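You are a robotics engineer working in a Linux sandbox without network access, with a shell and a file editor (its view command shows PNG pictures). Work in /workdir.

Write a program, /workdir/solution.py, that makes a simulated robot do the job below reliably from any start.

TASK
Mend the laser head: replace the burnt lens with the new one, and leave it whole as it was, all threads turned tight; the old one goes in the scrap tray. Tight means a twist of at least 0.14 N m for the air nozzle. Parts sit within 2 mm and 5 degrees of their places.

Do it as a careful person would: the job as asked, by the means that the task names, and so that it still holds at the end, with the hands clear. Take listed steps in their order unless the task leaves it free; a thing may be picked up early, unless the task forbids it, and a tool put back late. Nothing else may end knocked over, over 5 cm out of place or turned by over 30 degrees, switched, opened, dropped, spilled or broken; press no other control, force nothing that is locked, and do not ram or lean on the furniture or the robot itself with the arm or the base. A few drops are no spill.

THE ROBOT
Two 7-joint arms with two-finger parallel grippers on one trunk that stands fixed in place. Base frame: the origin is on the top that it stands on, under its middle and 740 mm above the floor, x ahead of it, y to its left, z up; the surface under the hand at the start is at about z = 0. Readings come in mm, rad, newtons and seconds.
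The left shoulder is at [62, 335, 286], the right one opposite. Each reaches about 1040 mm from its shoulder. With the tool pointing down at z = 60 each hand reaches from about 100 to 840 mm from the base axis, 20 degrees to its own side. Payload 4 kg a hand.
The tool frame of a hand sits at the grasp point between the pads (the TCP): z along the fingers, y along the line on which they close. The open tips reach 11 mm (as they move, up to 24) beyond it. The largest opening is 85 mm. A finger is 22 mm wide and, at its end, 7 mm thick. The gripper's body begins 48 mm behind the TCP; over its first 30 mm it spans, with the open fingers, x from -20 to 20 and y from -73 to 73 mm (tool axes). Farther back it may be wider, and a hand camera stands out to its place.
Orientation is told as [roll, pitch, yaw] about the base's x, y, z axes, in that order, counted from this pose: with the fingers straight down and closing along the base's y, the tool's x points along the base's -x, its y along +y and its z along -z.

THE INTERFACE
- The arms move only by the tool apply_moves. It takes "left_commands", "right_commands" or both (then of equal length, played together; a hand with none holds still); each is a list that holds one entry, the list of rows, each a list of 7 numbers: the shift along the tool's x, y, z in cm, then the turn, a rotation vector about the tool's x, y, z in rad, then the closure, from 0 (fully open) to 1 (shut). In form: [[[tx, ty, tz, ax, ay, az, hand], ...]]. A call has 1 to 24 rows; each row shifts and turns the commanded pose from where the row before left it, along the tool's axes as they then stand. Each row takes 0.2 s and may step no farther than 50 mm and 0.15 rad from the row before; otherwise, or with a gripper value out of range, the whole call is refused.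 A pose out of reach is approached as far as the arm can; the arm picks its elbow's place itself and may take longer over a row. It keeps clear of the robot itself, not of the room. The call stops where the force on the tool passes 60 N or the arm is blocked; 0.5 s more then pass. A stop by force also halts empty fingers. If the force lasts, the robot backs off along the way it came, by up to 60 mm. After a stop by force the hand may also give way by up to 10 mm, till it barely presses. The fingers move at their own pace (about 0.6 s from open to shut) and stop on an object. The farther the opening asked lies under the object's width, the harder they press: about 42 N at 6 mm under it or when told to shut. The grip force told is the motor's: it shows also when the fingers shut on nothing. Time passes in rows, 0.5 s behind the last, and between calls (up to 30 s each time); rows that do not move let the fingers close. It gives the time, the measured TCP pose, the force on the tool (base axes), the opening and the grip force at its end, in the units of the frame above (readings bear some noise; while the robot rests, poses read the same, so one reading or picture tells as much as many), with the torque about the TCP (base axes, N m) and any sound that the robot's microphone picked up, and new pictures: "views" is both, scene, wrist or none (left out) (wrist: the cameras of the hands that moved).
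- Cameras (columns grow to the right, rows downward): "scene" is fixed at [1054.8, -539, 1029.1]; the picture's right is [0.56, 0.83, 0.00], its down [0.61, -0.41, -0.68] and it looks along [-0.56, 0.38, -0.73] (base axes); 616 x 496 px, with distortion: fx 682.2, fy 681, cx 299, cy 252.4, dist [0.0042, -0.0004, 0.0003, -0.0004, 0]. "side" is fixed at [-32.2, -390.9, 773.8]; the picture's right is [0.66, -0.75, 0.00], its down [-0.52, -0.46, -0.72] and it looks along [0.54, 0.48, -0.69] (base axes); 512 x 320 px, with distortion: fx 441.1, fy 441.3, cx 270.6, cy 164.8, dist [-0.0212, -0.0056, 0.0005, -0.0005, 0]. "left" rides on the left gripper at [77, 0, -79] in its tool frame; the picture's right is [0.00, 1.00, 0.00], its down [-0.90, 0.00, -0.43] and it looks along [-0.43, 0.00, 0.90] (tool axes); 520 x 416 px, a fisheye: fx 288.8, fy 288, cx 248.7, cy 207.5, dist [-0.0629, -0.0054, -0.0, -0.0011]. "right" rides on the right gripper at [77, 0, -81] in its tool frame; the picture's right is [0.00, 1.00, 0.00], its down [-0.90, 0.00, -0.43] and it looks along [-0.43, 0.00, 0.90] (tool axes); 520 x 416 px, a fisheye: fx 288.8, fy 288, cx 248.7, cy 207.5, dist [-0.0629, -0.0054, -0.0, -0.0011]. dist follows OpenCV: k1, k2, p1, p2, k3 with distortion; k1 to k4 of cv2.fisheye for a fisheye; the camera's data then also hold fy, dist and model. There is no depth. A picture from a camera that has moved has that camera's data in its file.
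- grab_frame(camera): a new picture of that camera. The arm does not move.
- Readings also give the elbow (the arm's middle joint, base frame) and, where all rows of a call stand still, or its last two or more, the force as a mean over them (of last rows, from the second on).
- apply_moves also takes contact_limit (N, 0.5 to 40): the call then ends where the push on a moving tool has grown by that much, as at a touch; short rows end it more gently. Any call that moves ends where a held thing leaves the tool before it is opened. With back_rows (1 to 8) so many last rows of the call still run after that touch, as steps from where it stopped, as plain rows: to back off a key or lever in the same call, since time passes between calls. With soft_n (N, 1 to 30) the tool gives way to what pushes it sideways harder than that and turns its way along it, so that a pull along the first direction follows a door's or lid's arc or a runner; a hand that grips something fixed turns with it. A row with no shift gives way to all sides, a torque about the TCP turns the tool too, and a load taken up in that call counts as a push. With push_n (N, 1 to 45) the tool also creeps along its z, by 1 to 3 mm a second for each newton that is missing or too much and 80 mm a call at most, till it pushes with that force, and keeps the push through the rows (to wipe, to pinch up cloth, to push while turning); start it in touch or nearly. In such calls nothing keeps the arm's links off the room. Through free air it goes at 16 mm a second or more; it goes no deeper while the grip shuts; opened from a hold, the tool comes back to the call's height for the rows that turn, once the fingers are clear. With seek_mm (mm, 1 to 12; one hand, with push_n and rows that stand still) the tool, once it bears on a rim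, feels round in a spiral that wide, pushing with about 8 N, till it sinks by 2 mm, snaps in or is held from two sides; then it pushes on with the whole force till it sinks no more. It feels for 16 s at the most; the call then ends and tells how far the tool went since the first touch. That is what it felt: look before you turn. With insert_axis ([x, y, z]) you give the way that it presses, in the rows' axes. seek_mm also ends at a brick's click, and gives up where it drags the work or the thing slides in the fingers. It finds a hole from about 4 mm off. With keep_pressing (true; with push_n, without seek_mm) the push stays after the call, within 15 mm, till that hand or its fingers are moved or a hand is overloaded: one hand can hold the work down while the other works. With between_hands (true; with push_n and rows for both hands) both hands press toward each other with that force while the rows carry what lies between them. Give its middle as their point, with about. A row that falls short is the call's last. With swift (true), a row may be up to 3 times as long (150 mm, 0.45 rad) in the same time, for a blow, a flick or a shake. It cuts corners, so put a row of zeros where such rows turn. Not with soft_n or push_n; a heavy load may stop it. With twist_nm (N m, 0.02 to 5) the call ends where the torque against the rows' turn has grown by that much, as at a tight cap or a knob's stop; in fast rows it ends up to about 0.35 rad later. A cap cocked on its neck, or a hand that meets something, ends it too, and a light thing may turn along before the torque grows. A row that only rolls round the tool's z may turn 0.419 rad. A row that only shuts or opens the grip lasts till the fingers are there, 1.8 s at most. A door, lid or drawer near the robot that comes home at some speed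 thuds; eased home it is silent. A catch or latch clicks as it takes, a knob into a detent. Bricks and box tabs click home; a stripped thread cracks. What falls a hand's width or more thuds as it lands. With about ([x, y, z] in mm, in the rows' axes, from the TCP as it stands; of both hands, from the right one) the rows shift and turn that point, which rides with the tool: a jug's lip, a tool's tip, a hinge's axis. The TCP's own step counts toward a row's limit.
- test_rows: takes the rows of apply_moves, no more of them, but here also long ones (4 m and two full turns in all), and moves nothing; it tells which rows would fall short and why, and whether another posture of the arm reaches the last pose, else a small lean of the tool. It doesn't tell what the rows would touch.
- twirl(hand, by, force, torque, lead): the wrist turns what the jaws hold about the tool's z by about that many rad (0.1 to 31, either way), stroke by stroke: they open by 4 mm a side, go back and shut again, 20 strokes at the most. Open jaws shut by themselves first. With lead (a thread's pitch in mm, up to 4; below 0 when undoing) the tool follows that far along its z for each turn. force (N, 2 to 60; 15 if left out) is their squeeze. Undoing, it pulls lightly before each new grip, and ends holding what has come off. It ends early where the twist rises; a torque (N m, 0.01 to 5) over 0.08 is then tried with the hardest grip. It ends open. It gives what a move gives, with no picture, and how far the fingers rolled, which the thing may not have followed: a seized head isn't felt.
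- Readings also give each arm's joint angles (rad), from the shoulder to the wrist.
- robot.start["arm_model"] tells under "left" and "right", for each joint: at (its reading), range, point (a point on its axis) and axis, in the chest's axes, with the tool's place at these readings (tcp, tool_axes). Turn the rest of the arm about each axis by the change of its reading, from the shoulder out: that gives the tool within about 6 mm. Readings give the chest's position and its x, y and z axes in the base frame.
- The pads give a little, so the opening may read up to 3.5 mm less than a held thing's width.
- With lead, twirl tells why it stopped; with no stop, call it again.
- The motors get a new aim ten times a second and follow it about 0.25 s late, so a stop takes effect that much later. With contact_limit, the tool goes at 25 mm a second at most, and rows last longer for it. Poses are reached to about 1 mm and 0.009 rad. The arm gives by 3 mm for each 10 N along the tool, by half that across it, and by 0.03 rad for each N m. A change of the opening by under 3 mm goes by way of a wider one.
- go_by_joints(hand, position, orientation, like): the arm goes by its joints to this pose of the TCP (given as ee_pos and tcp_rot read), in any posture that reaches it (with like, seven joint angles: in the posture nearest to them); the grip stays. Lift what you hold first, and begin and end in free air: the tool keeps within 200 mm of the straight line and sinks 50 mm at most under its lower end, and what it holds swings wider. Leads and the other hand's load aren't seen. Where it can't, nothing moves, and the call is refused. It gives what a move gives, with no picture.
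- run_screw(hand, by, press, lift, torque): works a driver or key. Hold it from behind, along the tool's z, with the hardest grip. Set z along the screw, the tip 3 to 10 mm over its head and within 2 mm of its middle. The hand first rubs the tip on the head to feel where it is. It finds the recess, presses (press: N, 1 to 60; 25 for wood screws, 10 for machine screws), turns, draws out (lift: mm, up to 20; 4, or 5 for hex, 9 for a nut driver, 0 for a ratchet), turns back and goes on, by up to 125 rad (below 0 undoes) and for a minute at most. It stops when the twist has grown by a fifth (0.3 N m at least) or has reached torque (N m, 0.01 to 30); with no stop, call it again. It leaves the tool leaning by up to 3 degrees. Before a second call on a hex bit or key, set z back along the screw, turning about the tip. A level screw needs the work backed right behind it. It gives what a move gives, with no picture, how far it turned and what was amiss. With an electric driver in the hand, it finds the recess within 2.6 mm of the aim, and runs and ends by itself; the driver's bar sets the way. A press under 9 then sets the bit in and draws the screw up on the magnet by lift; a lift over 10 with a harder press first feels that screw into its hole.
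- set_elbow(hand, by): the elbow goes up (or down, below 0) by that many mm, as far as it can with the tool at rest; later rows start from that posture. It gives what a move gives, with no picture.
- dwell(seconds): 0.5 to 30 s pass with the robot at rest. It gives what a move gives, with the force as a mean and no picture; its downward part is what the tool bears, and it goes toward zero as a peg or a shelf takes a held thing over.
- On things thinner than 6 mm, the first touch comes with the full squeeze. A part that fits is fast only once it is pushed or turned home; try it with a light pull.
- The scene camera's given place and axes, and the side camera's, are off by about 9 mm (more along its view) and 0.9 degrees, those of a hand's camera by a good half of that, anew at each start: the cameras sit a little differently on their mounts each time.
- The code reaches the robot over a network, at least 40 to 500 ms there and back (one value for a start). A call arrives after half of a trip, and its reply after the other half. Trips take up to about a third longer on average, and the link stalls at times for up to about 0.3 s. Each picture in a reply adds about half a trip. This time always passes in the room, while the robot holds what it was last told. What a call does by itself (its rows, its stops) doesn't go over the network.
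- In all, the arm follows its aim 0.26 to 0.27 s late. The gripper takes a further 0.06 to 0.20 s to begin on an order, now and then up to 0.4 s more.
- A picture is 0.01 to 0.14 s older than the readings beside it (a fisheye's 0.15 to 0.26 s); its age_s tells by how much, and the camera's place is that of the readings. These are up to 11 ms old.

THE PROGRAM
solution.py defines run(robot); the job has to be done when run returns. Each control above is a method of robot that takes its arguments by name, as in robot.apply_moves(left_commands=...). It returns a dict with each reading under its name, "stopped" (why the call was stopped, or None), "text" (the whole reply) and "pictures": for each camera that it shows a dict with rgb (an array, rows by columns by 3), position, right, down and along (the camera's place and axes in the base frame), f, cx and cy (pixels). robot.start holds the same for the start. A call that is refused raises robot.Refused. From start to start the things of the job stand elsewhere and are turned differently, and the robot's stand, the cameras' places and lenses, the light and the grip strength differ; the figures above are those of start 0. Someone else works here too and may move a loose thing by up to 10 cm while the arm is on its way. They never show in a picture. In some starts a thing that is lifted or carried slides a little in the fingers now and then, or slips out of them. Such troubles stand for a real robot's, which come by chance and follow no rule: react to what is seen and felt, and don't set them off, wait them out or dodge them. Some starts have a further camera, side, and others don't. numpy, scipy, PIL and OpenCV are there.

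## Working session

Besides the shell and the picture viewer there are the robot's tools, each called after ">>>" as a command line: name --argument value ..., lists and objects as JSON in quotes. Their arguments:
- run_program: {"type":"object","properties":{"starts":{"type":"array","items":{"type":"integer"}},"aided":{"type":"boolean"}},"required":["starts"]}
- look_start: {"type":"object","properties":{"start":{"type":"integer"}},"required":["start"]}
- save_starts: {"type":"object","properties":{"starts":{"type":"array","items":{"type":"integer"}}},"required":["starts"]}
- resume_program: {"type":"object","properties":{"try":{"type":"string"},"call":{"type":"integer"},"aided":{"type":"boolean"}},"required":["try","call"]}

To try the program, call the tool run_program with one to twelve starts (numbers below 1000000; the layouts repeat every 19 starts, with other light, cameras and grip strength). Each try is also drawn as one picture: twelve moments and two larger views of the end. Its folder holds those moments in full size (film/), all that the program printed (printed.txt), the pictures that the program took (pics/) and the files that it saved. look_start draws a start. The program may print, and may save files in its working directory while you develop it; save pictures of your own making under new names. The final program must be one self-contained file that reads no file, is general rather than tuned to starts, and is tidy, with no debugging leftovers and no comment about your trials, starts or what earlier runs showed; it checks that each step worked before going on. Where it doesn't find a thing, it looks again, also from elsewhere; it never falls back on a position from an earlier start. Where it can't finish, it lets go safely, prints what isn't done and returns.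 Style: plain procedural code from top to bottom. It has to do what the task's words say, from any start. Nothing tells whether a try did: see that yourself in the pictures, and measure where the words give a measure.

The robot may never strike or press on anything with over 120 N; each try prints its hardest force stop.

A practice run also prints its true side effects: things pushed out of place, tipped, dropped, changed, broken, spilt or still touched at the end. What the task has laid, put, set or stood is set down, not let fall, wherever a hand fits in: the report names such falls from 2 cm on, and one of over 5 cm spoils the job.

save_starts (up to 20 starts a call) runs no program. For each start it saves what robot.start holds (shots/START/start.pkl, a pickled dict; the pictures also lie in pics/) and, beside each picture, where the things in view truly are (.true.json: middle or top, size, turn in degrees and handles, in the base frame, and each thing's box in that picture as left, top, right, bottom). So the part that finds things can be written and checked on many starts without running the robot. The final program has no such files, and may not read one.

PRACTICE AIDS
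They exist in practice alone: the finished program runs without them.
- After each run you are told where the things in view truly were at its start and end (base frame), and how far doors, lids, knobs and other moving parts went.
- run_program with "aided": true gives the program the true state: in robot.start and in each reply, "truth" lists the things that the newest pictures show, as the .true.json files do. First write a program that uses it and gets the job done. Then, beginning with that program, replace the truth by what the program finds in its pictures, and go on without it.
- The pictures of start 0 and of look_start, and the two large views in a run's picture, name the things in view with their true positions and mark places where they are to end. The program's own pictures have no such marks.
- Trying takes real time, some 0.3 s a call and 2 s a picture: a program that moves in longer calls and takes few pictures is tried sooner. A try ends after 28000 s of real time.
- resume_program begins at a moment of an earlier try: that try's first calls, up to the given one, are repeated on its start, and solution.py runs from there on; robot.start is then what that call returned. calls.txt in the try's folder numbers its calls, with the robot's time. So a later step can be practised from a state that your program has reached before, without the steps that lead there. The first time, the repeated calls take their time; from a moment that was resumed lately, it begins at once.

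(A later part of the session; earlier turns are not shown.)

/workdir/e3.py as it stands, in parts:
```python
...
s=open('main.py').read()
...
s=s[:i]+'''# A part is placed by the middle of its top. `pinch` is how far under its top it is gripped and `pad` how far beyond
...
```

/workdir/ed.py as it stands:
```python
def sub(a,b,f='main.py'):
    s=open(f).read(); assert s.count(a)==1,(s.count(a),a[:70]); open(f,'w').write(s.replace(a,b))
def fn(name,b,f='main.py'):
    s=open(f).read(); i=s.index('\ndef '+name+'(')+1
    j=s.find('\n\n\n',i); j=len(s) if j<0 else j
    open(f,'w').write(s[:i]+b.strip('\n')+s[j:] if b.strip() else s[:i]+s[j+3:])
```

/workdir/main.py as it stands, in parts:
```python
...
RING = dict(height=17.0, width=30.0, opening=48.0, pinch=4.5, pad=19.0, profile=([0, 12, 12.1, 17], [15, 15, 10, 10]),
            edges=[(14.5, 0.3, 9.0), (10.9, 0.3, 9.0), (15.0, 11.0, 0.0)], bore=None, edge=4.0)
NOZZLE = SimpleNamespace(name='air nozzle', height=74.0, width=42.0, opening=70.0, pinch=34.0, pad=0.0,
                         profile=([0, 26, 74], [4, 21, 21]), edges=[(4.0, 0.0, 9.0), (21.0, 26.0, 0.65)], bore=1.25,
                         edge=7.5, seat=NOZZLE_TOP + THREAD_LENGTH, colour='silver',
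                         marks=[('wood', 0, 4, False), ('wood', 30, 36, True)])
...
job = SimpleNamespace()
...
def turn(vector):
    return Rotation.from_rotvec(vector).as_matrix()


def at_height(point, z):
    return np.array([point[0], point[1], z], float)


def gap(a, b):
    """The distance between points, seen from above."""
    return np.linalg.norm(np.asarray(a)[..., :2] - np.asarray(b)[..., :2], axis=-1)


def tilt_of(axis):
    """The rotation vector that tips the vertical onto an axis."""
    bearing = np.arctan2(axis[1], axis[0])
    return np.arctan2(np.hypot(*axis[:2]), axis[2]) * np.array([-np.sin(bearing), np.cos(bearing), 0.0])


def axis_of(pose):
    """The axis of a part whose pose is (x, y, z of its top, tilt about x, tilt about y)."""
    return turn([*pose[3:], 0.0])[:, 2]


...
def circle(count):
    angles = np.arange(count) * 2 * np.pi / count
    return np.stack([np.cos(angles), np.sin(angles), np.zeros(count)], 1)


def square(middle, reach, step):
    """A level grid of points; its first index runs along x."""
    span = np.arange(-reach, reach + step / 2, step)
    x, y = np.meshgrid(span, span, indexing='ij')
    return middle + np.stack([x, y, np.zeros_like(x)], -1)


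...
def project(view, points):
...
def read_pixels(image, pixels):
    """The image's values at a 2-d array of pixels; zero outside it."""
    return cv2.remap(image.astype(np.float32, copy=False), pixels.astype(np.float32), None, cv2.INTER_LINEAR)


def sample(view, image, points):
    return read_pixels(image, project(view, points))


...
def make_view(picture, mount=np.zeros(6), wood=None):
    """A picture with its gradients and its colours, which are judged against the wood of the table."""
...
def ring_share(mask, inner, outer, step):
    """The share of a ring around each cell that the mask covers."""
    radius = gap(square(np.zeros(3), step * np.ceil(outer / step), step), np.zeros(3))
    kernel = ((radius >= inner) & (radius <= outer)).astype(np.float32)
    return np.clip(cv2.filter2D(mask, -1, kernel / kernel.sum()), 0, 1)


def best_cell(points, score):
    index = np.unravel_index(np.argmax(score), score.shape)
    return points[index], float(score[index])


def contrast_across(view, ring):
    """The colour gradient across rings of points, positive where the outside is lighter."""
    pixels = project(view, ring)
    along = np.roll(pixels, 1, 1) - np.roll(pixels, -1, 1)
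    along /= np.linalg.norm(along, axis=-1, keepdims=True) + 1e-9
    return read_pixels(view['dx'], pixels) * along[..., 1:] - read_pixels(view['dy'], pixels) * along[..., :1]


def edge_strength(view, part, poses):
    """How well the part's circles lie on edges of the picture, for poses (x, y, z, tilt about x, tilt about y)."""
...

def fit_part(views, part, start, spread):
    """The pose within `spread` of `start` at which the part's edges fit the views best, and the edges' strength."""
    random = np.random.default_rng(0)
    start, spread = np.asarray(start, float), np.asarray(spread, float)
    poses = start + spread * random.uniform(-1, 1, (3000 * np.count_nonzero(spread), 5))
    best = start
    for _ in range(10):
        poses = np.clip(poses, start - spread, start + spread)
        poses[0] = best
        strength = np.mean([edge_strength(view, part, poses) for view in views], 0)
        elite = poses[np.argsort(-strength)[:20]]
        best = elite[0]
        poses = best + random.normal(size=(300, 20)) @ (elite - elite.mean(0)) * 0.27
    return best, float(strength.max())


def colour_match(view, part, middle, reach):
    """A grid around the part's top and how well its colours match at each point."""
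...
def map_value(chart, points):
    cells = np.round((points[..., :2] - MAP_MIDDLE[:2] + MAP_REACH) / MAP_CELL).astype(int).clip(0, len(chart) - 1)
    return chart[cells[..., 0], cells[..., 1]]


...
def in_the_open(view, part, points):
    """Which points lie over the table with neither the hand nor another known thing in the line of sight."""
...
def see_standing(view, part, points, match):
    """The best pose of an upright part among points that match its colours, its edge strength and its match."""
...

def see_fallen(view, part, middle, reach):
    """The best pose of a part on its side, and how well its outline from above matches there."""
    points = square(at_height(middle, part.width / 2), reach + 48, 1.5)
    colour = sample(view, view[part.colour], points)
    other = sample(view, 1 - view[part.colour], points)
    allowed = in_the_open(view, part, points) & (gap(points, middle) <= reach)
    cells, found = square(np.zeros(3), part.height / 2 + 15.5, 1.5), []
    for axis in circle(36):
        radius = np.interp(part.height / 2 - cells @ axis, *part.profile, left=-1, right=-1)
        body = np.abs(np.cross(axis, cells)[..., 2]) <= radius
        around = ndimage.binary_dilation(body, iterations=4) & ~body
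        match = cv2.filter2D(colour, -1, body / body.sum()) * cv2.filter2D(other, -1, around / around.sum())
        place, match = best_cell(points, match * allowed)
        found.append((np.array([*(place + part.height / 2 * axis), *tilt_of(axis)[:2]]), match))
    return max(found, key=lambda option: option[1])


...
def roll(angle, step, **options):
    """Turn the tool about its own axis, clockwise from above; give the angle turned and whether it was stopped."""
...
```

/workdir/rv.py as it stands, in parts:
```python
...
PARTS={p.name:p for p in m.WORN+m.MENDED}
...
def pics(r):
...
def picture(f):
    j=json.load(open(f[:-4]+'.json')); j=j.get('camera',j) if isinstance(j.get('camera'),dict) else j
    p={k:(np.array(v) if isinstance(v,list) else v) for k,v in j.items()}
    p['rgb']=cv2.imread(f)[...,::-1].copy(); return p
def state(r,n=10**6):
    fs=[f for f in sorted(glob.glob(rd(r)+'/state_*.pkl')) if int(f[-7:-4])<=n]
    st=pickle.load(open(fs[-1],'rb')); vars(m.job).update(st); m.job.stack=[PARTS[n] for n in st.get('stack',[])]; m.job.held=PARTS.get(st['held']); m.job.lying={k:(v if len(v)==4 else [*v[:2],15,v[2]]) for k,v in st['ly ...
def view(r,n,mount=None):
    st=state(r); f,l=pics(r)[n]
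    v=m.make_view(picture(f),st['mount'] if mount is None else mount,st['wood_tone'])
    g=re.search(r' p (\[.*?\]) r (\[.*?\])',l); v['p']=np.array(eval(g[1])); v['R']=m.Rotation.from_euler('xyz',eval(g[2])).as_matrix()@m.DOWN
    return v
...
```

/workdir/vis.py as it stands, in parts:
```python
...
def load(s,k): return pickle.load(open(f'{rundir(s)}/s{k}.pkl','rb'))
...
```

```bash
cd /workdir && cat > e2.py <<'E'
from ed import *
sub('''def fit_part(views, part, start, spread):
    """The pose within `spread` of `start` at which the part's edges fit the views best, and the edges' strength."""
''','''def side_outline(part):
    """Even steps around a part that is seen from its side: depth under the top, offset across, offset to the front."""
    depths, radii = part.profile
    corners = np.array([[*depths, *depths[::-1], 0], [*radii, *np.negative(radii[::-1]), radii[0]]])
    way = np.cumsum([0, *np.hypot(*np.diff(corners))])
    depth, across = (np.interp(np.arange(48) / 48 * way[-1], way, values) for values in corners)
    return np.stack([depth, across, np.sqrt(np.maximum(np.interp(depth, depths, radii) ** 2 - across ** 2, 0))], 1)


def outline_strength(view, part, poses):
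    """How well the outline of a part on its side lies on edges of the picture, with the part's colour within it."""
    tops, axis = poses[:, :3], turn(np.pad(poses[:, 3:], ((0, 0), (0, 1))))[..., 2]
    side = np.cross(axis, view['pose'][0] - tops)
    side /= np.linalg.norm(side, axis=1, keepdims=True)
    outline = tops[:, None] + side_outline(part) @ np.stack([-axis, side, np.cross(side, axis)], 1)
    strength = np.log1p(np.linalg.norm(contrast_across(view, outline), axis=-1))
    within = outline + np.tile([0.3, 0.7], 24)[:, None] * (outline.mean(1, keepdims=True) - outline)
    return (strength.mean(1) - strength.std(1) / 2) * np.sqrt(sample(view, view[part.colour], within).mean(1))


def fit_part(views, part, start, spread, measure=edge_strength):
    """The pose within `spread` of `start` at which the part's edges fit the views best, and the edges' strength."""
''')
sub("strength = np.mean([edge_strength(view, part, poses) for view in views], 0)","strength = np.mean([measure(view, part, poses) for view in views], 0)")
fn('see_fallen','''
def see_fallen(view, part, middle, reach):
    """The best pose of a part on its side, and the strength of its outline there."""
    step = part.width / 14
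    points = square(at_height(middle, part.width / 2), reach, step)
    share = ring_share(sample(view, view[part.colour], points), 0, part.width / 4, step)
    share *= in_the_open(view, part, points) & (gap(points, middle) <= reach) & (gap(points, job.head) > 36)
    points = points.reshape(-1, 3)[np.argsort(-share.ravel())[:np.clip((share > 0.5).sum(), 1, 3000)]]
    rough = []
    for axis in circle(36):
        poses = np.hstack([points + part.height / 2 * axis, np.tile(tilt_of(axis)[:2], (len(points), 1))])
        rough.append(best_cell(poses, outline_strength(view, part, poses)))
    rough.sort(key=lambda option: -option[1])
    fits = [fit_part([view], part, pose, [4, 4, 0, 0.15, 0.15], outline_strength) for pose, _ in rough[:4]]
    return max(fits, key=lambda option: option[1])
''')
E
python e2.py; cat > mkset2.py <<'E'
from rv import *
import sys
out=[]
names={'new lens':'new lens','spacer':'spacer ring','air ring':'air ring','burnt lens':'burnt lens','air nozzle':'air nozzle'}
for r in sorted(sum((glob.glob(f'runs/{p}_*') for p in sys.argv[1:]),[])):
    P=pics(r); T={}; TT={}
    for l in open(r+'/trace.txt'):
        if ' pic ' in l: T.update(eval(l.split(' pic ')[1])); TT[int(l.split()[0])]=dict(T)
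    k=0
    for l in open(r+'/log.txt'):
        if g:=re.match(r' *(\d+)   see (new lens|spacer|air ring|burnt lens|air nozzle)',l):
            n=int(g[1])
            if n not in P or n<60: continue
            k+=1
            if '027' in r and k>16: break
            out.append(dict(run=r,n=n,part=g[2],truth=TT[n].get(names[g[2]]),f=P[n][0]))
pickle.dump(out,open('set2.pkl','wb')); print(len(out))
E
python mkset2.py 027 028 029; cat > t12.py <<'E'
from rv import *
import time, sys
from multiprocessing import Pool
m.dbg=lambda *a:None
cv2.setNumThreads(1)
S=pickle.load(open('set2.pkl','rb'))
rec=pickle.load(open('runs/026_start7/rec.pkl','rb'))
S+=[dict(run='rec',n=i,part=r['part'],truth=(r['truth']['centre'],r['truth']['tilt']),pic=r['pic'],axis=r['axis']) for i,r in enumerate(rec)]
def one(s):
    if s['run']=='rec': st=state('runs/021_start7',148); m.job.lying={}; pic=s['pic']
    else: st=state(s['run'],s['n']); pic=picture(s['f'])
    v=m.make_view(pic,st['mount'],st['wood_tone']); part=PARTS[s['part']]; t=time.time()
    mid,reach=v['pose'][0],min(1.2*v['pose'][0][2],360)
    points,match=m.colour_match(v,part,m.at_height(mid,part.height),reach)
    match*=m.in_the_open(v,part,points)&(m.gap(points,m.job.head)>(60 if part is m.NOZZLE else 30))
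    p,e,c=m.see_standing(v,part,points,match); t=time.time()
    f,o=m.see_fallen(v,part,mid,reach); t=time.time()-t
    tr=s['truth'] or ([0,0,0],-1)
    fm=f[:3]-part.height/2*m.axis_of(f)
    return dict(run=s['run'][5:],n=s['n'],part=s['part'],tilt=tr[1],z=tr[0][2],off=m.gap(tr[0],mid),h=mid[2],ds=999 if p is None else m.gap(p,tr[0]),e=e,c=c,df=m.gap(fm,tr[0]),o=o,t=t,f=f,p=p,dir=m.axis_of(f)@s['axis'] if 'axis' in s else m.axis_of(f)[2])
if __name__=='__main__':
    with Pool(4) as P: R=P.map(one,S)
    pickle.dump(R,open('r12.pkl','wb'))
E
nproc; time OMP_NUM_THREADS=1 python t12.py; cat > t13.py <<'E'
import pickle,numpy as np
R=pickle.load(open('r12.pkl','rb'))
for part in ('air nozzle','new lens','spacer','air ring','burnt lens'):
    print('=====',part)
    U=[r for r in R if r['part']==part and (r['tilt']<20 or r['tilt']>160)]
    print('upright',len(U),'o near',np.sort([round(r['o'],2) for r in U if r['df']<30])[-6:],'o far',np.sort([round(r['o'],2) for r in U if r['df']>=30])[-6:],'min e,c',np.sort([round(r['e'],1) for r in U if r['ds']<8])[:4],np.sort([round(r['c'],2) for r in U if r['ds']<8])[:6],'missed',[(r['run'],r['n']) for r in U if r['ds']>=8])
    for r in R:
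        if r['part']==part and 20<=r['tilt']<=160: print('%-12s%4d tilt%3d z%2d off%3d h%3d | stand d%3d e%.1f c%.2f | fallen d%3d o%.2f dir%.2f t%.1f'%tuple(r[k] for k in 'run n tilt z off h ds e c df o dir t'.split()))
E
python t13.py
```

```text
207
2
===== air nozzle
upright 32 o near [] o far [1.95 1.97 2.01 2.06 2.17 2.25] min e,c [ 7.5 10.1 10.2 10.3] [0.73 0.9  0.91 0.92 0.94 0.95] missed [('029_start17', 313), ('029_start17', 317), ('029_start17', 321)]
029_start11  105 tilt116 z24 off121 h252 | stand d 74 e7.0 c0.62 | fallen d  4 o2.19 dir-0.08 t3.7
029_start11  109 tilt116 z24 off 14 h247 | stand d 17 e6.1 c0.69 | fallen d  1 o2.46 dir0.19 t3.5
029_start11  269 tilt116 z24 off 10 h248 | stand d139 e7.0 c0.63 | fallen d  2 o2.36 dir0.19 t3.7
029_start11  288 tilt 90 z21 off  8 h249 | stand d 10 e6.5 c0.90 | fallen d  1 o2.45 dir0.10 t4.4
029_start11  318 tilt 91 z24 off 58 h250 | stand d 61 e6.5 c0.63 | fallen d 79 o1.79 dir0.15 t4.1
029_start11  322 tilt 91 z24 off 55 h382 | stand d 98 e7.2 c0.63 | fallen d  1 o2.14 dir0.11 t4.2
029_start11  326 tilt 91 z24 off 76 h248 | stand d 69 e7.3 c0.61 | fallen d  0 o2.30 dir-0.03 t4.5
029_start11  330 tilt 91 z24 off 78 h249 | stand d 69 e7.0 c0.62 | fallen d  0 o2.25 dir-0.01 t4.0
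029_start11  345 tilt 91 z24 off 78 h250 | stand d 81 e7.1 c0.63 | fallen d  0 o2.21 dir-0.01 t4.1
029_start11  360 tilt 91 z24 off 77 h250 | stand d 81 e7.1 c0.63 | fallen d  0 o2.39 dir-0.04 t4.6
029_start11  372 tilt 91 z24 off 79 h247 | stand d 68 e7.3 c0.63 | fallen d  0 o2.32 dir-0.03 t4.4
029_start11  384 tilt 91 z24 off 78 h249 | stand d 81 e7.0 c0.62 | fallen d  0 o2.29 dir-0.04 t4.8
029_start11  397 tilt 91 z24 off 77 h250 | stand d 69 e6.9 c0.62 | fallen d  0 o2.27 dir-0.03 t3.6
029_start11  477 tilt 91 z24 off 81 h249 | stand d 68 e7.4 c0.63 | fallen d  0 o2.34 dir-0.02 t5.0
029_start11  496 tilt 91 z24 off 77 h251 | stand d 50 e7.9 c0.53 | fallen d  0 o2.17 dir-0.01 t4.1
029_start11  500 tilt 91 z24 off 47 h248 | stand d 60 e7.9 c0.64 | fallen d  0 o2.37 dir-0.03 t3.9
029_start11  509 tilt 91 z24 off 60 h247 | stand d 46 e7.9 c0.51 | fallen d  2 o1.73 dir0.07 t3.6
029_start11  518 tilt 91 z24 off 41 h251 | stand d 58 e7.8 c0.65 | fallen d  0 o2.06 dir0.05 t4.3
029_start11  527 tilt 91 z24 off 56 h250 | stand d 45 e8.2 c0.52 | fallen d  3 o1.71 dir0.06 t4.2
029_start11  536 tilt 91 z24 off 43 h250 | stand d 59 e8.0 c0.65 | fallen d  0 o2.09 dir0.06 t4.8
               0 tilt 90 z21 off 10 h244 | stand d  9 e7.2 c0.95 | fallen d  6 o2.04 dir1.00 t3.1
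               1 tilt 90 z21 off 10 h244 | stand d142 e6.8 c0.98 | fallen d  4 o1.99 dir0.99 t2.4
               2 tilt 90 z21 off  8 h185 | stand d 20 e5.8 c0.90 | fallen d  7 o1.94 dir1.00 t1.6
               3 tilt 90 z21 off  1 h374 | stand d189 e8.0 c0.85 | fallen d  4 o2.47 dir1.00 t4.2
===== new lens
upright 39 o near [] o far [2.84 2.89 2.98 3.04 3.08 3.3 ] min e,c [4.7 4.7 4.9 5. ] [0.91 0.91 0.95 0.96 0.98 0.98] missed [('029_start14', 194), ('029_start17', 112)]
027_start7   435 tilt 90 z15 off  6 h246 | stand d123 e5.3 c0.17 | fallen d  1 o2.50 dir0.05 t4.9
027_start7   455 tilt 90 z15 off 10 h245 | stand d120 e5.9 c0.16 | fallen d 93 o2.55 dir0.15 t5.6
028_start12  176 tilt 88 z15 off 10 h260 | stand d156 e6.0 c0.23 | fallen d113 o2.44 dir0.18 t5.0
028_start2   190 tilt 88 z15 off  8 h246 | stand d999 e0.0 c0.00 | fallen d  4 o2.21 dir0.01 t5.0
028_start2   209 tilt 88 z15 off  9 h247 | stand d999 e0.0 c0.00 | fallen d  4 o2.18 dir0.06 t5.5
028_start2   253 tilt 90 z15 off  6 h246 | stand d999 e0.0 c0.00 | fallen d  4 o2.28 dir0.01 t5.0
028_start2   274 tilt 90 z15 off 11 h247 | stand d999 e0.0 c0.00 | fallen d  4 o2.21 dir0.07 t5.6
029_start11  559 tilt 90 z23 off 38 h251 | stand d999 e0.0 c0.00 | fallen d  1 o2.91 dir0.02 t3.5
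029_start11  563 tilt 90 z23 off 39 h378 | stand d 58 e6.8 c0.23 | fallen d  6 o2.93 dir-0.04 t4.9
029_start11  567 tilt 90 z23 off 57 h252 | stand d 54 e4.3 c0.17 | fallen d  2 o3.14 dir-0.14 t5.5
029_start11  587 tilt 90 z23 off 53 h249 | stand d 54 e4.2 c0.19 | fallen d  2 o3.11 dir-0.14 t6.2
029_start11  596 tilt 90 z23 off 56 h251 | stand d 54 e4.2 c0.19 | fallen d  2 o3.07 dir-0.14 t5.1
029_start11  612 tilt 90 z23 off 56 h248 | stand d 55 e4.2 c0.18 | fallen d  2 o3.04 dir-0.14 t5.3
029_start11  627 tilt 90 z23 off 51 h250 | stand d 58 e4.5 c0.16 | fallen d  2 o3.07 dir-0.12 t4.5
029_start11  641 tilt 90 z23 off 55 h247 | stand d 56 e4.0 c0.18 | fallen d  2 o3.19 dir-0.14 t4.7
029_start11  645 tilt 90 z23 off 58 h381 | stand d 57 e4.6 c0.19 | fallen d  1 o2.91 dir-0.02 t5.6
029_start11  649 tilt 90 z23 off 55 h249 | stand d 57 e4.0 c0.17 | fallen d  2 o3.00 dir-0.14 t5.1
029_start11  663 tilt 90 z23 off 58 h249 | stand d 57 e4.0 c0.19 | fallen d  1 o2.63 dir0.16 t5.2
               4 tilt 88 z15 off  6 h245 | stand d999 e0.0 c0.00 | fallen d  0 o2.35 dir1.00 t3.9
               5 tilt 88 z15 off  5 h244 | stand d999 e0.0 c0.00 | fallen d  0 o2.25 dir1.00 t4.0
               6 tilt 88 z15 off  8 h184 | stand d999 e0.0 c0.00 | fallen d  0 o2.36 dir1.00 t3.8
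               7 tilt 88 z15 off  6 h374 | stand d999 e0.0 c0.00 | fallen d208 o3.03 dir-0.30 t5.8
===== spacer
upright 35 o near [2.19 2.22 2.25 2.43 2.57 2.72] o far [0. 0.] min e,c [5.1 5.2 5.3 5.3] [0.92 0.92 0.93 0.93 0.94 0.94] missed [('028_start3', 145), ('028_start3', 149)]
027_start7   531 tilt 90 z15 off  8 h244 | stand d  3 e4.9 c0.55 | fallen d  0 o3.63 dir0.03 t3.2
027_start7   549 tilt 90 z15 off  6 h244 | stand d  3 e4.9 c0.53 | fallen d  0 o3.66 dir-0.00 t3.5
027_start7   568 tilt 90 z15 off  6 h247 | stand d  4 e5.1 c0.51 | fallen d  1 o3.73 dir0.03 t3.2
027_start7   586 tilt 90 z15 off  8 h245 | stand d  7 e5.2 c0.53 | fallen d  0 o3.73 dir0.03 t3.0
027_start7   607 tilt 90 z15 off  7 h246 | stand d  4 e5.0 c0.55 | fallen d  1 o3.67 dir0.03 t3.6
027_start7   626 tilt 88 z15 off  5 h243 | stand d  2 e5.1 c0.53 | fallen d  0 o3.75 dir0.05 t3.6
027_start7   644 tilt 90 z15 off  5 h244 | stand d  3 e5.0 c0.53 | fallen d  1 o3.66 dir0.04 t3.5
027_start7   662 tilt 90 z15 off  9 h245 | stand d  7 e4.9 c0.52 | fallen d  0 o3.74 dir0.03 t3.2
027_start7   681 tilt 90 z15 off  8 h242 | stand d  3 e4.9 c0.54 | fallen d  0 o3.67 dir0.05 t2.8
027_start7   700 tilt 90 z15 off  4 h244 | stand d  3 e5.0 c0.53 | fallen d  0 o3.67 dir0.00 t3.3
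027_start7   718 tilt 90 z15 off  5 h244 | stand d  3 e5.0 c0.55 | fallen d  0 o3.72 dir0.00 t3.3
029_start11  571 tilt134 z17 off 69 h247 | stand d 22 e6.8 c0.23 | fallen d 11 o1.52 dir0.21 t3.3
029_start11  575 tilt134 z17 off 22 h251 | stand d 15 e5.6 c0.30 | fallen d  9 o1.87 dir-0.11 t3.2
               8 tilt 88 z15 off 12 h245 | stand d  4 e5.4 c0.53 | fallen d  0 o3.65 dir1.00 t2.9
               9 tilt 88 z15 off  7 h244 | stand d  2 e5.3 c0.51 | fallen d  0 o3.69 dir1.00 t3.2
              10 tilt 88 z15 off 13 h186 | stand d  1 e4.7 c0.49 | fallen d  0 o3.50 dir1.00 t2.9
              11 tilt 88 z15 off 15 h374 | stand d  3 e6.5 c0.49 | fallen d  0 o3.80 dir1.00 t3.1
===== air ring
upright 38 o near [2.12 2.16 2.26 2.43 2.67 2.88] o far [1.15 1.25 1.96] min e,c [4.4 4.6 4.8 4.9] [0.92 0.95 0.97 0.98 0.98 0.99] missed [('029_start11', 579), ('029_start11', 583)]
029_start16  357 tilt 90 z15 off  4 h253 | stand d  2 e4.6 c0.56 | fallen d  0 o2.92 dir0.03 t3.3
029_start16  378 tilt 90 z15 off  4 h252 | stand d  5 e4.3 c0.57 | fallen d  1 o2.79 dir0.08 t3.3
              12 tilt 90 z15 off 10 h245 | stand d  1 e4.6 c0.57 | fallen d  1 o2.90 dir1.00 t3.0
              13 tilt 90 z15 off  7 h244 | stand d  2 e4.6 c0.57 | fallen d  0 o2.84 dir1.00 t3.0
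              14 tilt 90 z15 off  9 h185 | stand d  1 e4.2 c0.57 | fallen d  0 o3.07 dir1.00 t2.9
              15 tilt 90 z15 off 11 h374 | stand d  4 e5.7 c0.59 | fallen d  2 o3.23 dir0.98 t2.8
===== burnt lens
upright 22 o near [2.2  2.23 2.27 2.31 2.32 2.43] o far [2.34 2.38] min e,c [5.  5.1 5.1 5.1] [0.95 0.95 0.95 0.96 0.96 0.96] missed []
real	6m56.334s
user	11m52.225s
sys	0m48.015s
```

```bash
cd /workdir && cat > t14.py <<'E'
from rv import *
import time, sys
from multiprocessing import Pool
m.dbg=lambda *a:None
cv2.setNumThreads(1)
S=pickle.load(open('set2.pkl','rb'))
rec=pickle.load(open('runs/026_start7/rec.pkl','rb'))
S+=[dict(run='rec',n=i,part=r['part'],truth=(r['truth']['centre'],r['truth']['tilt']),pic=r['pic'],axis=r['axis']) for i,r in enumerate(rec)]
S=[s for s in S if s['part'] in ('air nozzle','new lens') and s['truth']]
S=[s for i,s in enumerate(S) if (20<s['truth'][1]<160 and not(s['n']>340 and 'start11' in s['run'] and i%3)) or (not 20<s['truth'][1]<160 and i%2)]
def feats(view,part,poses):
    tops, axis = poses[:, :3], m.turn(np.pad(poses[:, 3:], ((0, 0), (0, 1))))[..., 2]
    side = np.cross(axis, view['pose'][0] - tops); side /= np.linalg.norm(side, axis=1, keepdims=True)
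    B=np.stack([-axis, side, np.cross(side, axis)], 1)
    outline = tops[:, None] + m.side_outline(part) @ B
    st = np.log1p(np.linalg.norm(m.contrast_across(view, outline), axis=-1))
    c=outline.mean(1, keepdims=True)
    within = outline + np.tile([0.3, 0.7], 24)[:, None] * (c - outline)
    out=outline+5*(outline-c)/np.linalg.norm(outline-c,axis=-1,keepdims=True)
    d0,d1,r=(30,70,21) if part is m.NOZZLE else (2.5,9.5,15)
    g=np.array([[d,r*np.sin(a),r*np.cos(a)] for d in np.linspace(d0,d1,5) for a in np.linspace(-1,1,9)])
    P=tops[:,None]+g@B; px=m.project(view,P); t=m.project(view,P+axis[:,None])-px; t/=np.linalg.norm(t,axis=-1,keepdims=True)+1e-9
    gx,gy=m.read_pixels(view['dx'],px).mean(-1),m.read_pixels(view['dy'],px).mean(-1)
    al=np.abs(gx*t[...,0]+gy*t[...,1]); ac=np.abs(gx*t[...,1]-gy*t[...,0])
    return np.stack([st.mean(1),st.std(1),m.sample(view,view[part.colour],within).mean(1),m.sample(view,view[part.colour],out).mean(1),np.log1p(ac).mean(1),np.log1p(al).mean(1),m.map_value(m.job.bare,within).mean(1)],1)
def one(s):
    if s['run']=='rec': st=state('runs/021_start7',148); m.job.lying={}; pic=s['pic']
    else: st=state(s['run'],s['n']); pic=picture(s['f'])
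    view=m.make_view(pic,st['mount'],st['wood_tone']); part=PARTS[s['part']]
    middle,reach=view['pose'][0],min(1.2*view['pose'][0][2],360)
    step = part.width / 14
    points = m.square(m.at_height(middle, part.width / 2), reach, step)
    share = m.ring_share(m.sample(view, view[part.colour], points), 0, part.width / 4, step)
    share *= m.in_the_open(view, part, points) & (m.gap(points, middle) <= reach) & (m.gap(points, m.job.head) > 36)
    points = points.reshape(-1, 3)[np.argsort(-share.ravel())[:np.clip((share > 0.5).sum(), 1, 3000)]]
    F=[];C=[]
    for axis in m.circle(36):
        poses = np.hstack([points + part.height / 2 * axis, np.tile(m.tilt_of(axis)[:2], (len(points), 1))])
        F.append(feats(view,part,poses)); C.append(m.gap(points,s['truth'][0]))
    return dict(run=s['run'][5:],n=s['n'],part=s['part'],tilt=s['truth'][1],F=np.concatenate(F).astype(np.float32),d=np.concatenate(C).astype(np.float32),h=middle[2])
if __name__=='__main__':
    print(len(S))
    with Pool(2) as P: R=P.map(one,S)
    pickle.dump(R,open('r14.pkl','wb'))
E
time OMP_NUM_THREADS=1 python t14.py; cat > t15.py <<'E'
import pickle,numpy as np
np.set_printoptions(precision=2,suppress=True,linewidth=220)
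R=pickle.load(open('r14.pkl','rb'))
V={'base':lambda m,s,i,o,ac,al,b:(m-s/2)*np.sqrt(i),
 'aniso':lambda m,s,i,o,ac,al,b:(m-s/2+ac-al)*np.sqrt(i),
 'aniso+out':lambda m,s,i,o,ac,al,b:(m-s/2+ac-al)*np.sqrt(i*(1-o)),
 'aniso+out+bare':lambda m,s,i,o,ac,al,b:(m-s/2+ac-al)*np.sqrt(i*(1-o))*(0.7+0.3*b),
 'aniso+bare':lambda m,s,i,o,ac,al,b:(m-s/2+ac-al)*np.sqrt(i)*(0.6+0.4*b),
 'out':lambda m,s,i,o,ac,al,b:(m-s/2)*np.sqrt(i)*(1-o),
 }
for part in ('air nozzle','new lens'):
  for k,f in V.items():
    T=[];Fa=[];U=[]
    for r in R:
        if r['part']!=part: continue
        sc=f(*r['F'].T); ly=20<r['tilt']<160
        if ly and (r['d']<8).any(): T.append(sc[r['d']<8].max())
        if (r['d']>50).any(): Fa.append(sc[r['d']>50].max())
    print(part,k,'\n  true',np.sort(T)[:16],'\n  false',np.sort(Fa)[-12:])
E
python t15.py
```

```text
66
air nozzle base 
  true [0.99 1.73 1.84 1.87 1.94 1.94 1.94 1.95 1.99 2.01 2.07 2.08 2.18 2.18 2.21 2.34] 
  false [1.7  1.7  1.72 1.75 1.76 1.77 1.78 1.83 1.83 1.84 1.91 1.91]
air nozzle aniso 
  true [1.61 2.53 2.56 2.58 2.6  2.78 2.9  2.92 2.94 2.97 2.98 2.98 3.04 3.38 3.42 3.45] 
  false [2.13 2.16 2.18 2.19 2.2  2.2  2.27 2.27 2.35 2.48 2.58 2.63]
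air nozzle aniso+out 
  true [1.58 2.11 2.38 2.4  2.48 2.52 2.55 2.57 2.58 2.72 2.76 2.79 2.8  2.81 2.86 2.98] 
  false [2.02 2.02 2.03 2.06 2.09 2.11 2.15 2.19 2.25 2.37 2.44 2.46]
air nozzle aniso+out+bare 
  true [1.37 1.75 1.98 2.05 2.18 2.2  2.21 2.32 2.46 2.48 2.54 2.55 2.57 2.79 2.86 2.98] 
  false [1.88 1.94 1.94 1.94 1.99 2.01 2.02 2.02 2.09 2.09 2.24 2.37]
air nozzle aniso+bare 
  true [1.33 2.01 2.23 2.33 2.35 2.41 2.48 2.56 2.58 2.64 2.64 2.7  2.88 2.94 2.98 2.98] 
  false [1.96 1.99 1.99 2.01 2.02 2.04 2.1  2.1  2.11 2.19 2.36 2.44]
air nozzle out 
  true [0.89 1.26 1.34 1.38 1.38 1.45 1.47 1.48 1.6  1.7  1.74 1.75 1.83 1.85 1.99 2.1 ] 
  false [1.42 1.43 1.43 1.43 1.45 1.48 1.49 1.53 1.6  1.61 1.67 1.68]
new lens base 
  true [1.97 2.02 2.12 2.14 2.15 2.15 2.15 2.17 2.22 2.29 2.34 2.44 2.47 2.49 2.6 ] 
  false [2.23 2.23 2.29 2.3  2.31 2.34 2.36 2.5  2.64 2.73 2.87 2.88]
new lens aniso 
  true [2.78 2.89 3.1  3.15 3.19 3.3  3.32 3.34 3.43 3.46 3.49 3.51 3.52 3.58 3.66] 
  false [2.68 2.69 2.74 2.83 2.91 2.93 2.95 3.03 3.06 3.11 3.11 3.26]
new lens aniso+out 
  true [2.   2.1  2.22 2.3  2.78 2.89 3.1  3.15 3.19 3.3  3.32 3.51 3.52 3.58 3.66] 
  false [2.21 2.24 2.26 2.26 2.27 2.28 2.29 2.38 2.4  2.54 2.65 2.68]
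new lens aniso+out+bare 
  true [1.87 2.05 2.13 2.22 2.78 2.89 3.1  3.15 3.19 3.3  3.32 3.51 3.52 3.58 3.66] 
  false [2.07 2.08 2.09 2.1  2.1  2.11 2.11 2.24 2.29 2.37 2.39 2.65]
new lens aniso+bare 
  true [2.78 2.89 3.06 3.1  3.15 3.19 3.3  3.31 3.32 3.4  3.43 3.51 3.52 3.58 3.66] 
  false [2.48 2.49 2.54 2.55 2.56 2.56 2.63 2.63 2.75 2.93 3.05 3.1 ]
new lens out 
  true [1.25 1.3  1.36 1.49 1.96 2.02 2.12 2.13 2.15 2.15 2.15 2.17 2.22 2.29 2.34] 
  false [1.57 1.65 1.67 1.72 1.86 1.9  1.91 1.93 1.97 2.02 2.1  2.1 ]
real	1m0.651s
user	1m41.490s
sys	0m2.383s
```

```bash
cd /workdir && sed -i 's/F=\[\];C=\[\]/F=[];C=[];PP=[]/; s/F.append(feats(view,part,poses));/F.append(feats(view,part,poses)); PP.append(poses);/; s/h=middle\[2\])/h=middle[2],P=np.concatenate(PP).astype(np.float32),view={k:view[k] for k in ("rgb","pose","cx","cy","f","fy","dist","model")})/' t14.py && OMP_NUM_THREADS=1 python t14.py && cat > t16.py <<'E'
from rv import *
R=pickle.load(open('r14.pkl','rb'))
f=lambda m,s,i,o,ac,al,b:(m-s/2+ac-al)*np.sqrt(i)
def crop(r,k,sc):
    part=PARTS[r['part']]; p=r['P'][k].astype(float); v=r['view']; ax=m.axis_of(p); side=np.cross(ax,v['pose'][0]-p[:3]); side/=np.linalg.norm(side)
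    px=m.project(v,p[:3]+m.side_outline(part)@np.stack([-ax,side,np.cross(side,ax)])); c=px.mean(0); h=60 if part is m.NOZZLE else 40; z=80/h
    im=cv2.warpAffine(v['rgb'],np.array([[z,0,80-z*c[0]],[0,z,80-z*c[1]]]),(160,160))
    for q in px: cv2.circle(im,tuple(int(x) for x in (q-c)*z+80),1,(255,0,255),-1)
    cv2.putText(im,'%.2f %s %d'%(sc,r['run'][-7:],r['n']),(2,12),0,0.4,(0,0,255),1); return im
rows=[]
for part in ('air nozzle','new lens'):
    T=[];Fa=[]
    for r in R:
        if r['part']!=part: continue
        sc=f(*r['F'].T)
        if 20<r['tilt']<160 and (r['d']<8).any(): k=np.argmax(sc*(r['d']<8)); T.append((sc[k],crop(r,k,sc[k])))
        if (r['d']>50).any(): k=np.argmax(sc*(r['d']>50)); Fa.append((sc[k],crop(r,k,sc[k])))
    rows.append(np.hstack([x[1] for x in sorted(T,key=lambda x:x[0])[:8]])); rows.append(np.hstack([x[1] for x in sorted(Fa,key=lambda x:-x[0])[:8]]))
cv2.imwrite('a.png',np.vstack(rows)[...,::-1])
E
python t16.py
```

```text
66
```

View /workdir/a.png

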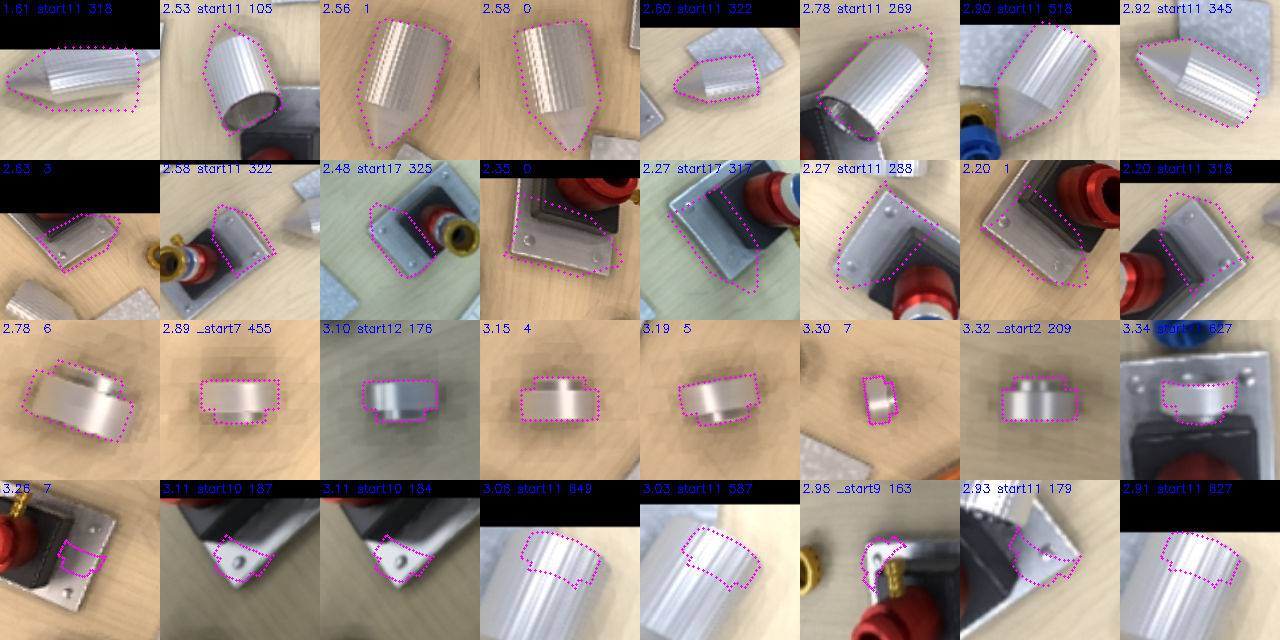

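```bash
cd /workdir && cat > e3.py <<'E'
from ed import *
fn('outline_strength','''
def outline_strength(view, part, poses):
    """How well a part on its side fits: edges around it, and within them its colour, in streaks along its axis.

    A fit on the head's foot plate, which is silver too, counts for less."""
    tops, axis = poses[:, None, :3], turn(np.pad(poses[:, 3:], ((0, 0), (0, 1))))[:, None, :, 2]
    side = np.cross(axis, view['pose'][0] - tops)
    side /= np.linalg.norm(side, axis=-1, keepdims=True)
    frame = np.concatenate([-axis, side, np.cross(side, axis)], 1)
    outline = tops + side_outline(part) @ frame
    edges = np.log1p(np.linalg.norm(contrast_across(view, outline), axis=-1))
    middle = outline.mean(1, keepdims=True)
    colour = sample(view, view[part.colour], outline + np.tile([0.3, 0.7], 24)[:, None] * (middle - outline)).mean(1)
    barrel = tops + np.array([[depth, part.width / 2 * np.sin(angle), part.width / 2 * np.cos(angle)]
                              for depth in np.linspace(*part.barrel, 5) for angle in np.linspace(-1, 1, 9)]) @ frame
    across, along = (np.log1p(np.abs(contrast_across(view, barrel, way).mean(-1))).mean(1) for way in (axis, side))
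    fit = (edges.mean(1) - edges.std(1) / 2 + across - along) * np.sqrt(colour)
    return fit * np.where(gap(middle[:, 0], job.head) < 64, 0.8, 1.0)
''')
fn('contrast_across','''
def contrast_across(view, points, way=None):
    """The colour gradient across a direction, or across closed rings of points, there positive if lighter outside."""
    pixels = project(view, points)
    along = np.roll(pixels, 1, 1) - np.roll(pixels, -1, 1) if way is None else project(view, points + way) - pixels
    along /= np.linalg.norm(along, axis=-1, keepdims=True) + 1e-9
    return read_pixels(view['dx'], pixels) * along[..., 1:] - read_pixels(view['dy'], pixels) * along[..., :1]
''')
sub("""bore=None, edge=4.0)""","""bore=None, edge=4.0,
            barrel=(2.5, 9.5), outline=2.7)""")
sub("edge=7.5, seat","edge=7.5, barrel=(30.0, 70.0), outline=2.4, seat")
sub("1, 3000)]]","1, 2000)]]")
sub("for pose, _ in rough[:4]]","for pose, _ in rough[:3]]")
sub("poses = start + spread * random.uniform(-1, 1, (3000 * np.count_nonzero(spread), 5))","poses = start + spread * random.uniform(-1, 1, (tries * np.count_nonzero(spread), 5))")
sub("spread, measure=edge_strength):","spread, measure=edge_strength, tries=3000):")
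sub("0.15, 0.15], outline_strength)","0.15, 0.15], outline_strength, 300)")
E
python e3.py; sed -i "s/^def one(s):/S=[s for i,s in enumerate(S) if s['run']=='rec' or i%3==0 or (s['truth'] and 20<s['truth'][1]<160 and s['n']<340)]\ndef one(s):/" t12.py; sed -i "s/r\['tilt'\]<20 or r\['tilt'\]>160/r['tilt']<20/; s/20<=r\['tilt'\]<=160/20<=r['tilt']/" t13.py; time OMP_NUM_THREADS=1 python t12.py; python t13.py
```

```text
===== air nozzle
upright 13 o near [] o far [2.07 2.09 2.2  2.3  2.33 2.34] min e,c [ 7.5 10.1 10.6 10.6] [0.73 0.9  0.95 0.96 0.97 0.97] missed [('029_start17', 321)]
029_start11  105 tilt116 z24 off121 h252 | stand d 74 e7.0 c0.62 | fallen d  3 o2.75 dir-0.03 t5.0
029_start11  109 tilt116 z24 off 14 h247 | stand d 17 e6.1 c0.69 | fallen d  2 o3.23 dir-0.10 t3.3
029_start11  269 tilt116 z24 off 10 h248 | stand d139 e7.0 c0.63 | fallen d  1 o3.11 dir-0.15 t4.9
029_start11  288 tilt 90 z21 off  8 h249 | stand d 10 e6.5 c0.90 | fallen d  0 o3.54 dir0.05 t4.3
029_start11  318 tilt 91 z24 off 58 h250 | stand d 61 e6.5 c0.63 | fallen d 82 o2.04 dir0.15 t2.4
029_start11  322 tilt 91 z24 off 55 h382 | stand d 98 e7.2 c0.63 | fallen d  6 o3.06 dir0.15 t5.0
029_start11  326 tilt 91 z24 off 76 h248 | stand d 69 e7.3 c0.61 | fallen d  0 o3.23 dir-0.00 t3.4
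029_start11  330 tilt 91 z24 off 78 h249 | stand d 69 e7.0 c0.62 | fallen d  1 o3.39 dir0.03 t3.0
029_start11  360 tilt 91 z24 off 77 h250 | stand d 81 e7.1 c0.63 | fallen d  0 o3.65 dir-0.04 t7.7
029_start11  397 tilt 91 z24 off 77 h250 | stand d 69 e6.9 c0.62 | fallen d  0 o3.68 dir-0.01 t3.3
029_start11  496 tilt 91 z24 off 77 h251 | stand d 50 e7.9 c0.53 | fallen d  1 o3.59 dir0.02 t3.7
029_start11  518 tilt 91 z24 off 41 h251 | stand d 58 e7.8 c0.65 | fallen d  0 o3.16 dir0.11 t3.4
               0 tilt 90 z21 off 10 h244 | stand d  9 e7.2 c0.95 | fallen d  5 o3.12 dir1.00 t3.9
               1 tilt 90 z21 off 10 h244 | stand d142 e6.8 c0.98 | fallen d  5 o3.16 dir1.00 t4.4
               2 tilt 90 z21 off  8 h185 | stand d 20 e5.8 c0.90 | fallen d  5 o3.10 dir1.00 t2.8
               3 tilt 90 z21 off  1 h374 | stand d189 e8.0 c0.85 | fallen d  3 o3.23 dir1.00 t4.1
===== new lens
upright 16 o near [2.42] o far [2.63 2.64 2.74 2.75 2.76 2.85] min e,c [5.9 5.9 5.9 5.9] [0.91 0.96 0.98 0.98 0.98 0.98] missed []
027_start7   412 tilt180 z 9 off  8 h243 | stand d  0 e5.2 c0.99 | fallen d107 o2.34 dir0.02 t7.0
028_start12  176 tilt 88 z15 off 10 h260 | stand d156 e6.0 c0.23 | fallen d  0 o3.44 dir0.05 t5.9
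028_start2   190 tilt 88 z15 off  8 h246 | stand d999 e0.0 c0.00 | fallen d  0 o3.66 dir0.04 t6.4
028_start2   209 tilt 88 z15 off  9 h247 | stand d999 e0.0 c0.00 | fallen d  0 o3.76 dir0.08 t5.8
028_start2   253 tilt 90 z15 off  6 h246 | stand d999 e0.0 c0.00 | fallen d  3 o3.79 dir-0.02 t7.5
028_start2   274 tilt 90 z15 off 11 h247 | stand d999 e0.0 c0.00 | fallen d  0 o3.82 dir0.04 t5.5
029_start11  559 tilt 90 z23 off 38 h251 | stand d999 e0.0 c0.00 | fallen d  0 o3.31 dir-0.12 t3.0
029_start11  612 tilt 90 z23 off 56 h248 | stand d 55 e4.2 c0.18 | fallen d115 o3.19 dir-0.08 t6.0
029_start11  645 tilt 90 z23 off 58 h381 | stand d 57 e4.6 c0.19 | fallen d115 o3.13 dir0.01 t7.0
               4 tilt 88 z15 off  6 h245 | stand d999 e0.0 c0.00 | fallen d  1 o3.43 dir1.00 t5.3
               5 tilt 88 z15 off  5 h244 | stand d999 e0.0 c0.00 | fallen d  0 o3.22 dir1.00 t4.7
               6 tilt 88 z15 off  8 h184 | stand d999 e0.0 c0.00 | fallen d  2 o3.20 dir1.00 t3.6
               7 tilt 88 z15 off  6 h374 | stand d999 e0.0 c0.00 | fallen d  3 o3.43 dir1.00 t7.3
              16 tilt180 z 9 off  6 h245 | stand d  2 e4.9 c1.00 | fallen d126 o2.49 dir-0.17 t5.0
              17 tilt180 z 9 off  5 h244 | stand d  0 e4.7 c1.00 | fallen d 50 o2.46 dir0.07 t3.0
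              18 tilt180 z 9 off  6 h184 | stand d  3 e4.7 c0.99 | fallen d136 o2.51 dir-0.13 t4.5
              19 tilt180 z 9 off  6 h373 | stand d  2 e5.0 c1.00 | fallen d138 o2.60 dir0.07 t7.3
===== spacer
upright 9 o near [2.65 2.68 2.71 2.76 2.88 3.16] o far [] min e,c [6.2 6.3 6.4 6.5] [0.92 0.94 0.94 0.97 0.97 0.98] missed []
027_start7   549 tilt 90 z15 off  6 h244 | stand d  3 e4.9 c0.53 | fallen d  0 o4.54 dir0.01 t1.7
027_start7   607 tilt 90 z15 off  7 h246 | stand d  4 e5.0 c0.55 | fallen d  0 o4.52 dir0.03 t1.5
027_start7   662 tilt 90 z15 off  9 h245 | stand d  7 e4.9 c0.52 | fallen d  0 o4.67 dir0.06 t1.7
027_start7   718 tilt 90 z15 off  5 h244 | stand d  3 e5.0 c0.55 | fallen d  0 o4.56 dir0.03 t1.7
029_start11  571 tilt134 z17 off 69 h247 | stand d 22 e6.8 c0.23 | fallen d 11 o1.57 dir0.18 t1.7
               8 tilt 88 z15 off 12 h245 | stand d  4 e5.4 c0.53 | fallen d  0 o4.76 dir1.00 t1.5
               9 tilt 88 z15 off  7 h244 | stand d  2 e5.3 c0.51 | fallen d  0 o4.85 dir1.00 t1.2
              10 tilt 88 z15 off 13 h186 | stand d  1 e4.7 c0.49 | fallen d  0 o4.32 dir1.00 t1.2
              11 tilt 88 z15 off 15 h374 | stand d  3 e6.5 c0.49 | fallen d  0 o4.88 dir1.00 t1.9
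              20 tilt180 z 9 off  8 h245 | stand d  1 e5.3 c0.96 | fallen d  7 o2.80 dir0.26 t1.4
              21 tilt180 z 9 off  7 h244 | stand d  1 e5.3 c0.97 | fallen d  6 o2.72 dir0.21 t1.3
              22 tilt180 z 9 off  6 h184 | stand d  0 e5.1 c0.98 | fallen d  6 o2.44 dir0.12 t1.0
              23 tilt180 z 9 off  7 h375 | stand d  2 e6.3 c0.94 | fallen d  5 o3.24 dir0.13 t0.7
===== air ring
upright 8 o near [2.38 2.46 2.46 2.53 2.61 2.62] o far [] min e,c [5.5 5.7 5.8 5.9] [0.99 0.99 0.99 0.99 1.   1.  ] missed []
029_start11  583 tilt180 z 9 off 83 h250 | stand d103 e4.8 c0.24 | fallen d 93 o1.09 dir-0.13 t2.1
029_start16  125 tilt180 z 9 off  4 h251 | stand d  0 e5.3 c0.99 | fallen d  5 o2.76 dir-0.17 t2.1
029_start16  333 tilt180 z 9 off  4 h254 | stand d  0 e4.9 c0.99 | fallen d  5 o2.61 dir-0.16 t1.9
              12 tilt 90 z15 off 10 h245 | stand d  1 e4.6 c0.57 | fallen d  1 o3.61 dir1.00 t1.8
              13 tilt 90 z15 off  7 h244 | stand d  2 e4.6 c0.57 | fallen d  0 o3.50 dir1.00 t1.5
              14 tilt 90 z15 off  9 h185 | stand d  1 e4.2 c0.57 | fallen d  1 o3.83 dir1.00 t1.7
              15 tilt 90 z15 off 11 h374 | stand d  4 e5.7 c0.59 | fallen d  1 o3.98 dir1.00 t1.7
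              24 tilt180 z 9 off  7 h244 | stand d  0 e4.6 c1.00 | fallen d  5 o2.61 dir0.15 t0.6
              25 tilt180 z 9 off  7 h244 | stand d  0 e5.0 c1.00 | fallen d  7 o2.68 dir0.24 t1.6
              26 tilt180 z 9 off  7 h185 | stand d  0 e4.4 c1.00 | fallen d  6 o2.35 dir0.16 t1.5
              27 tilt180 z 9 off  7 h375 | stand d  3 e5.6 c0.98 | fallen d  5 o3.10 dir0.16 t1.8
===== burnt lens
upright 5 o near [2.5  2.79 2.81 2.86 3.21] o far [] min e,c [5.  5.4 5.5 6. ] [0.95 0.97 0.99 0.99 1.  ] missed []
real	2m58.426s
user	5m24.469s
sys	0m8.319s
```

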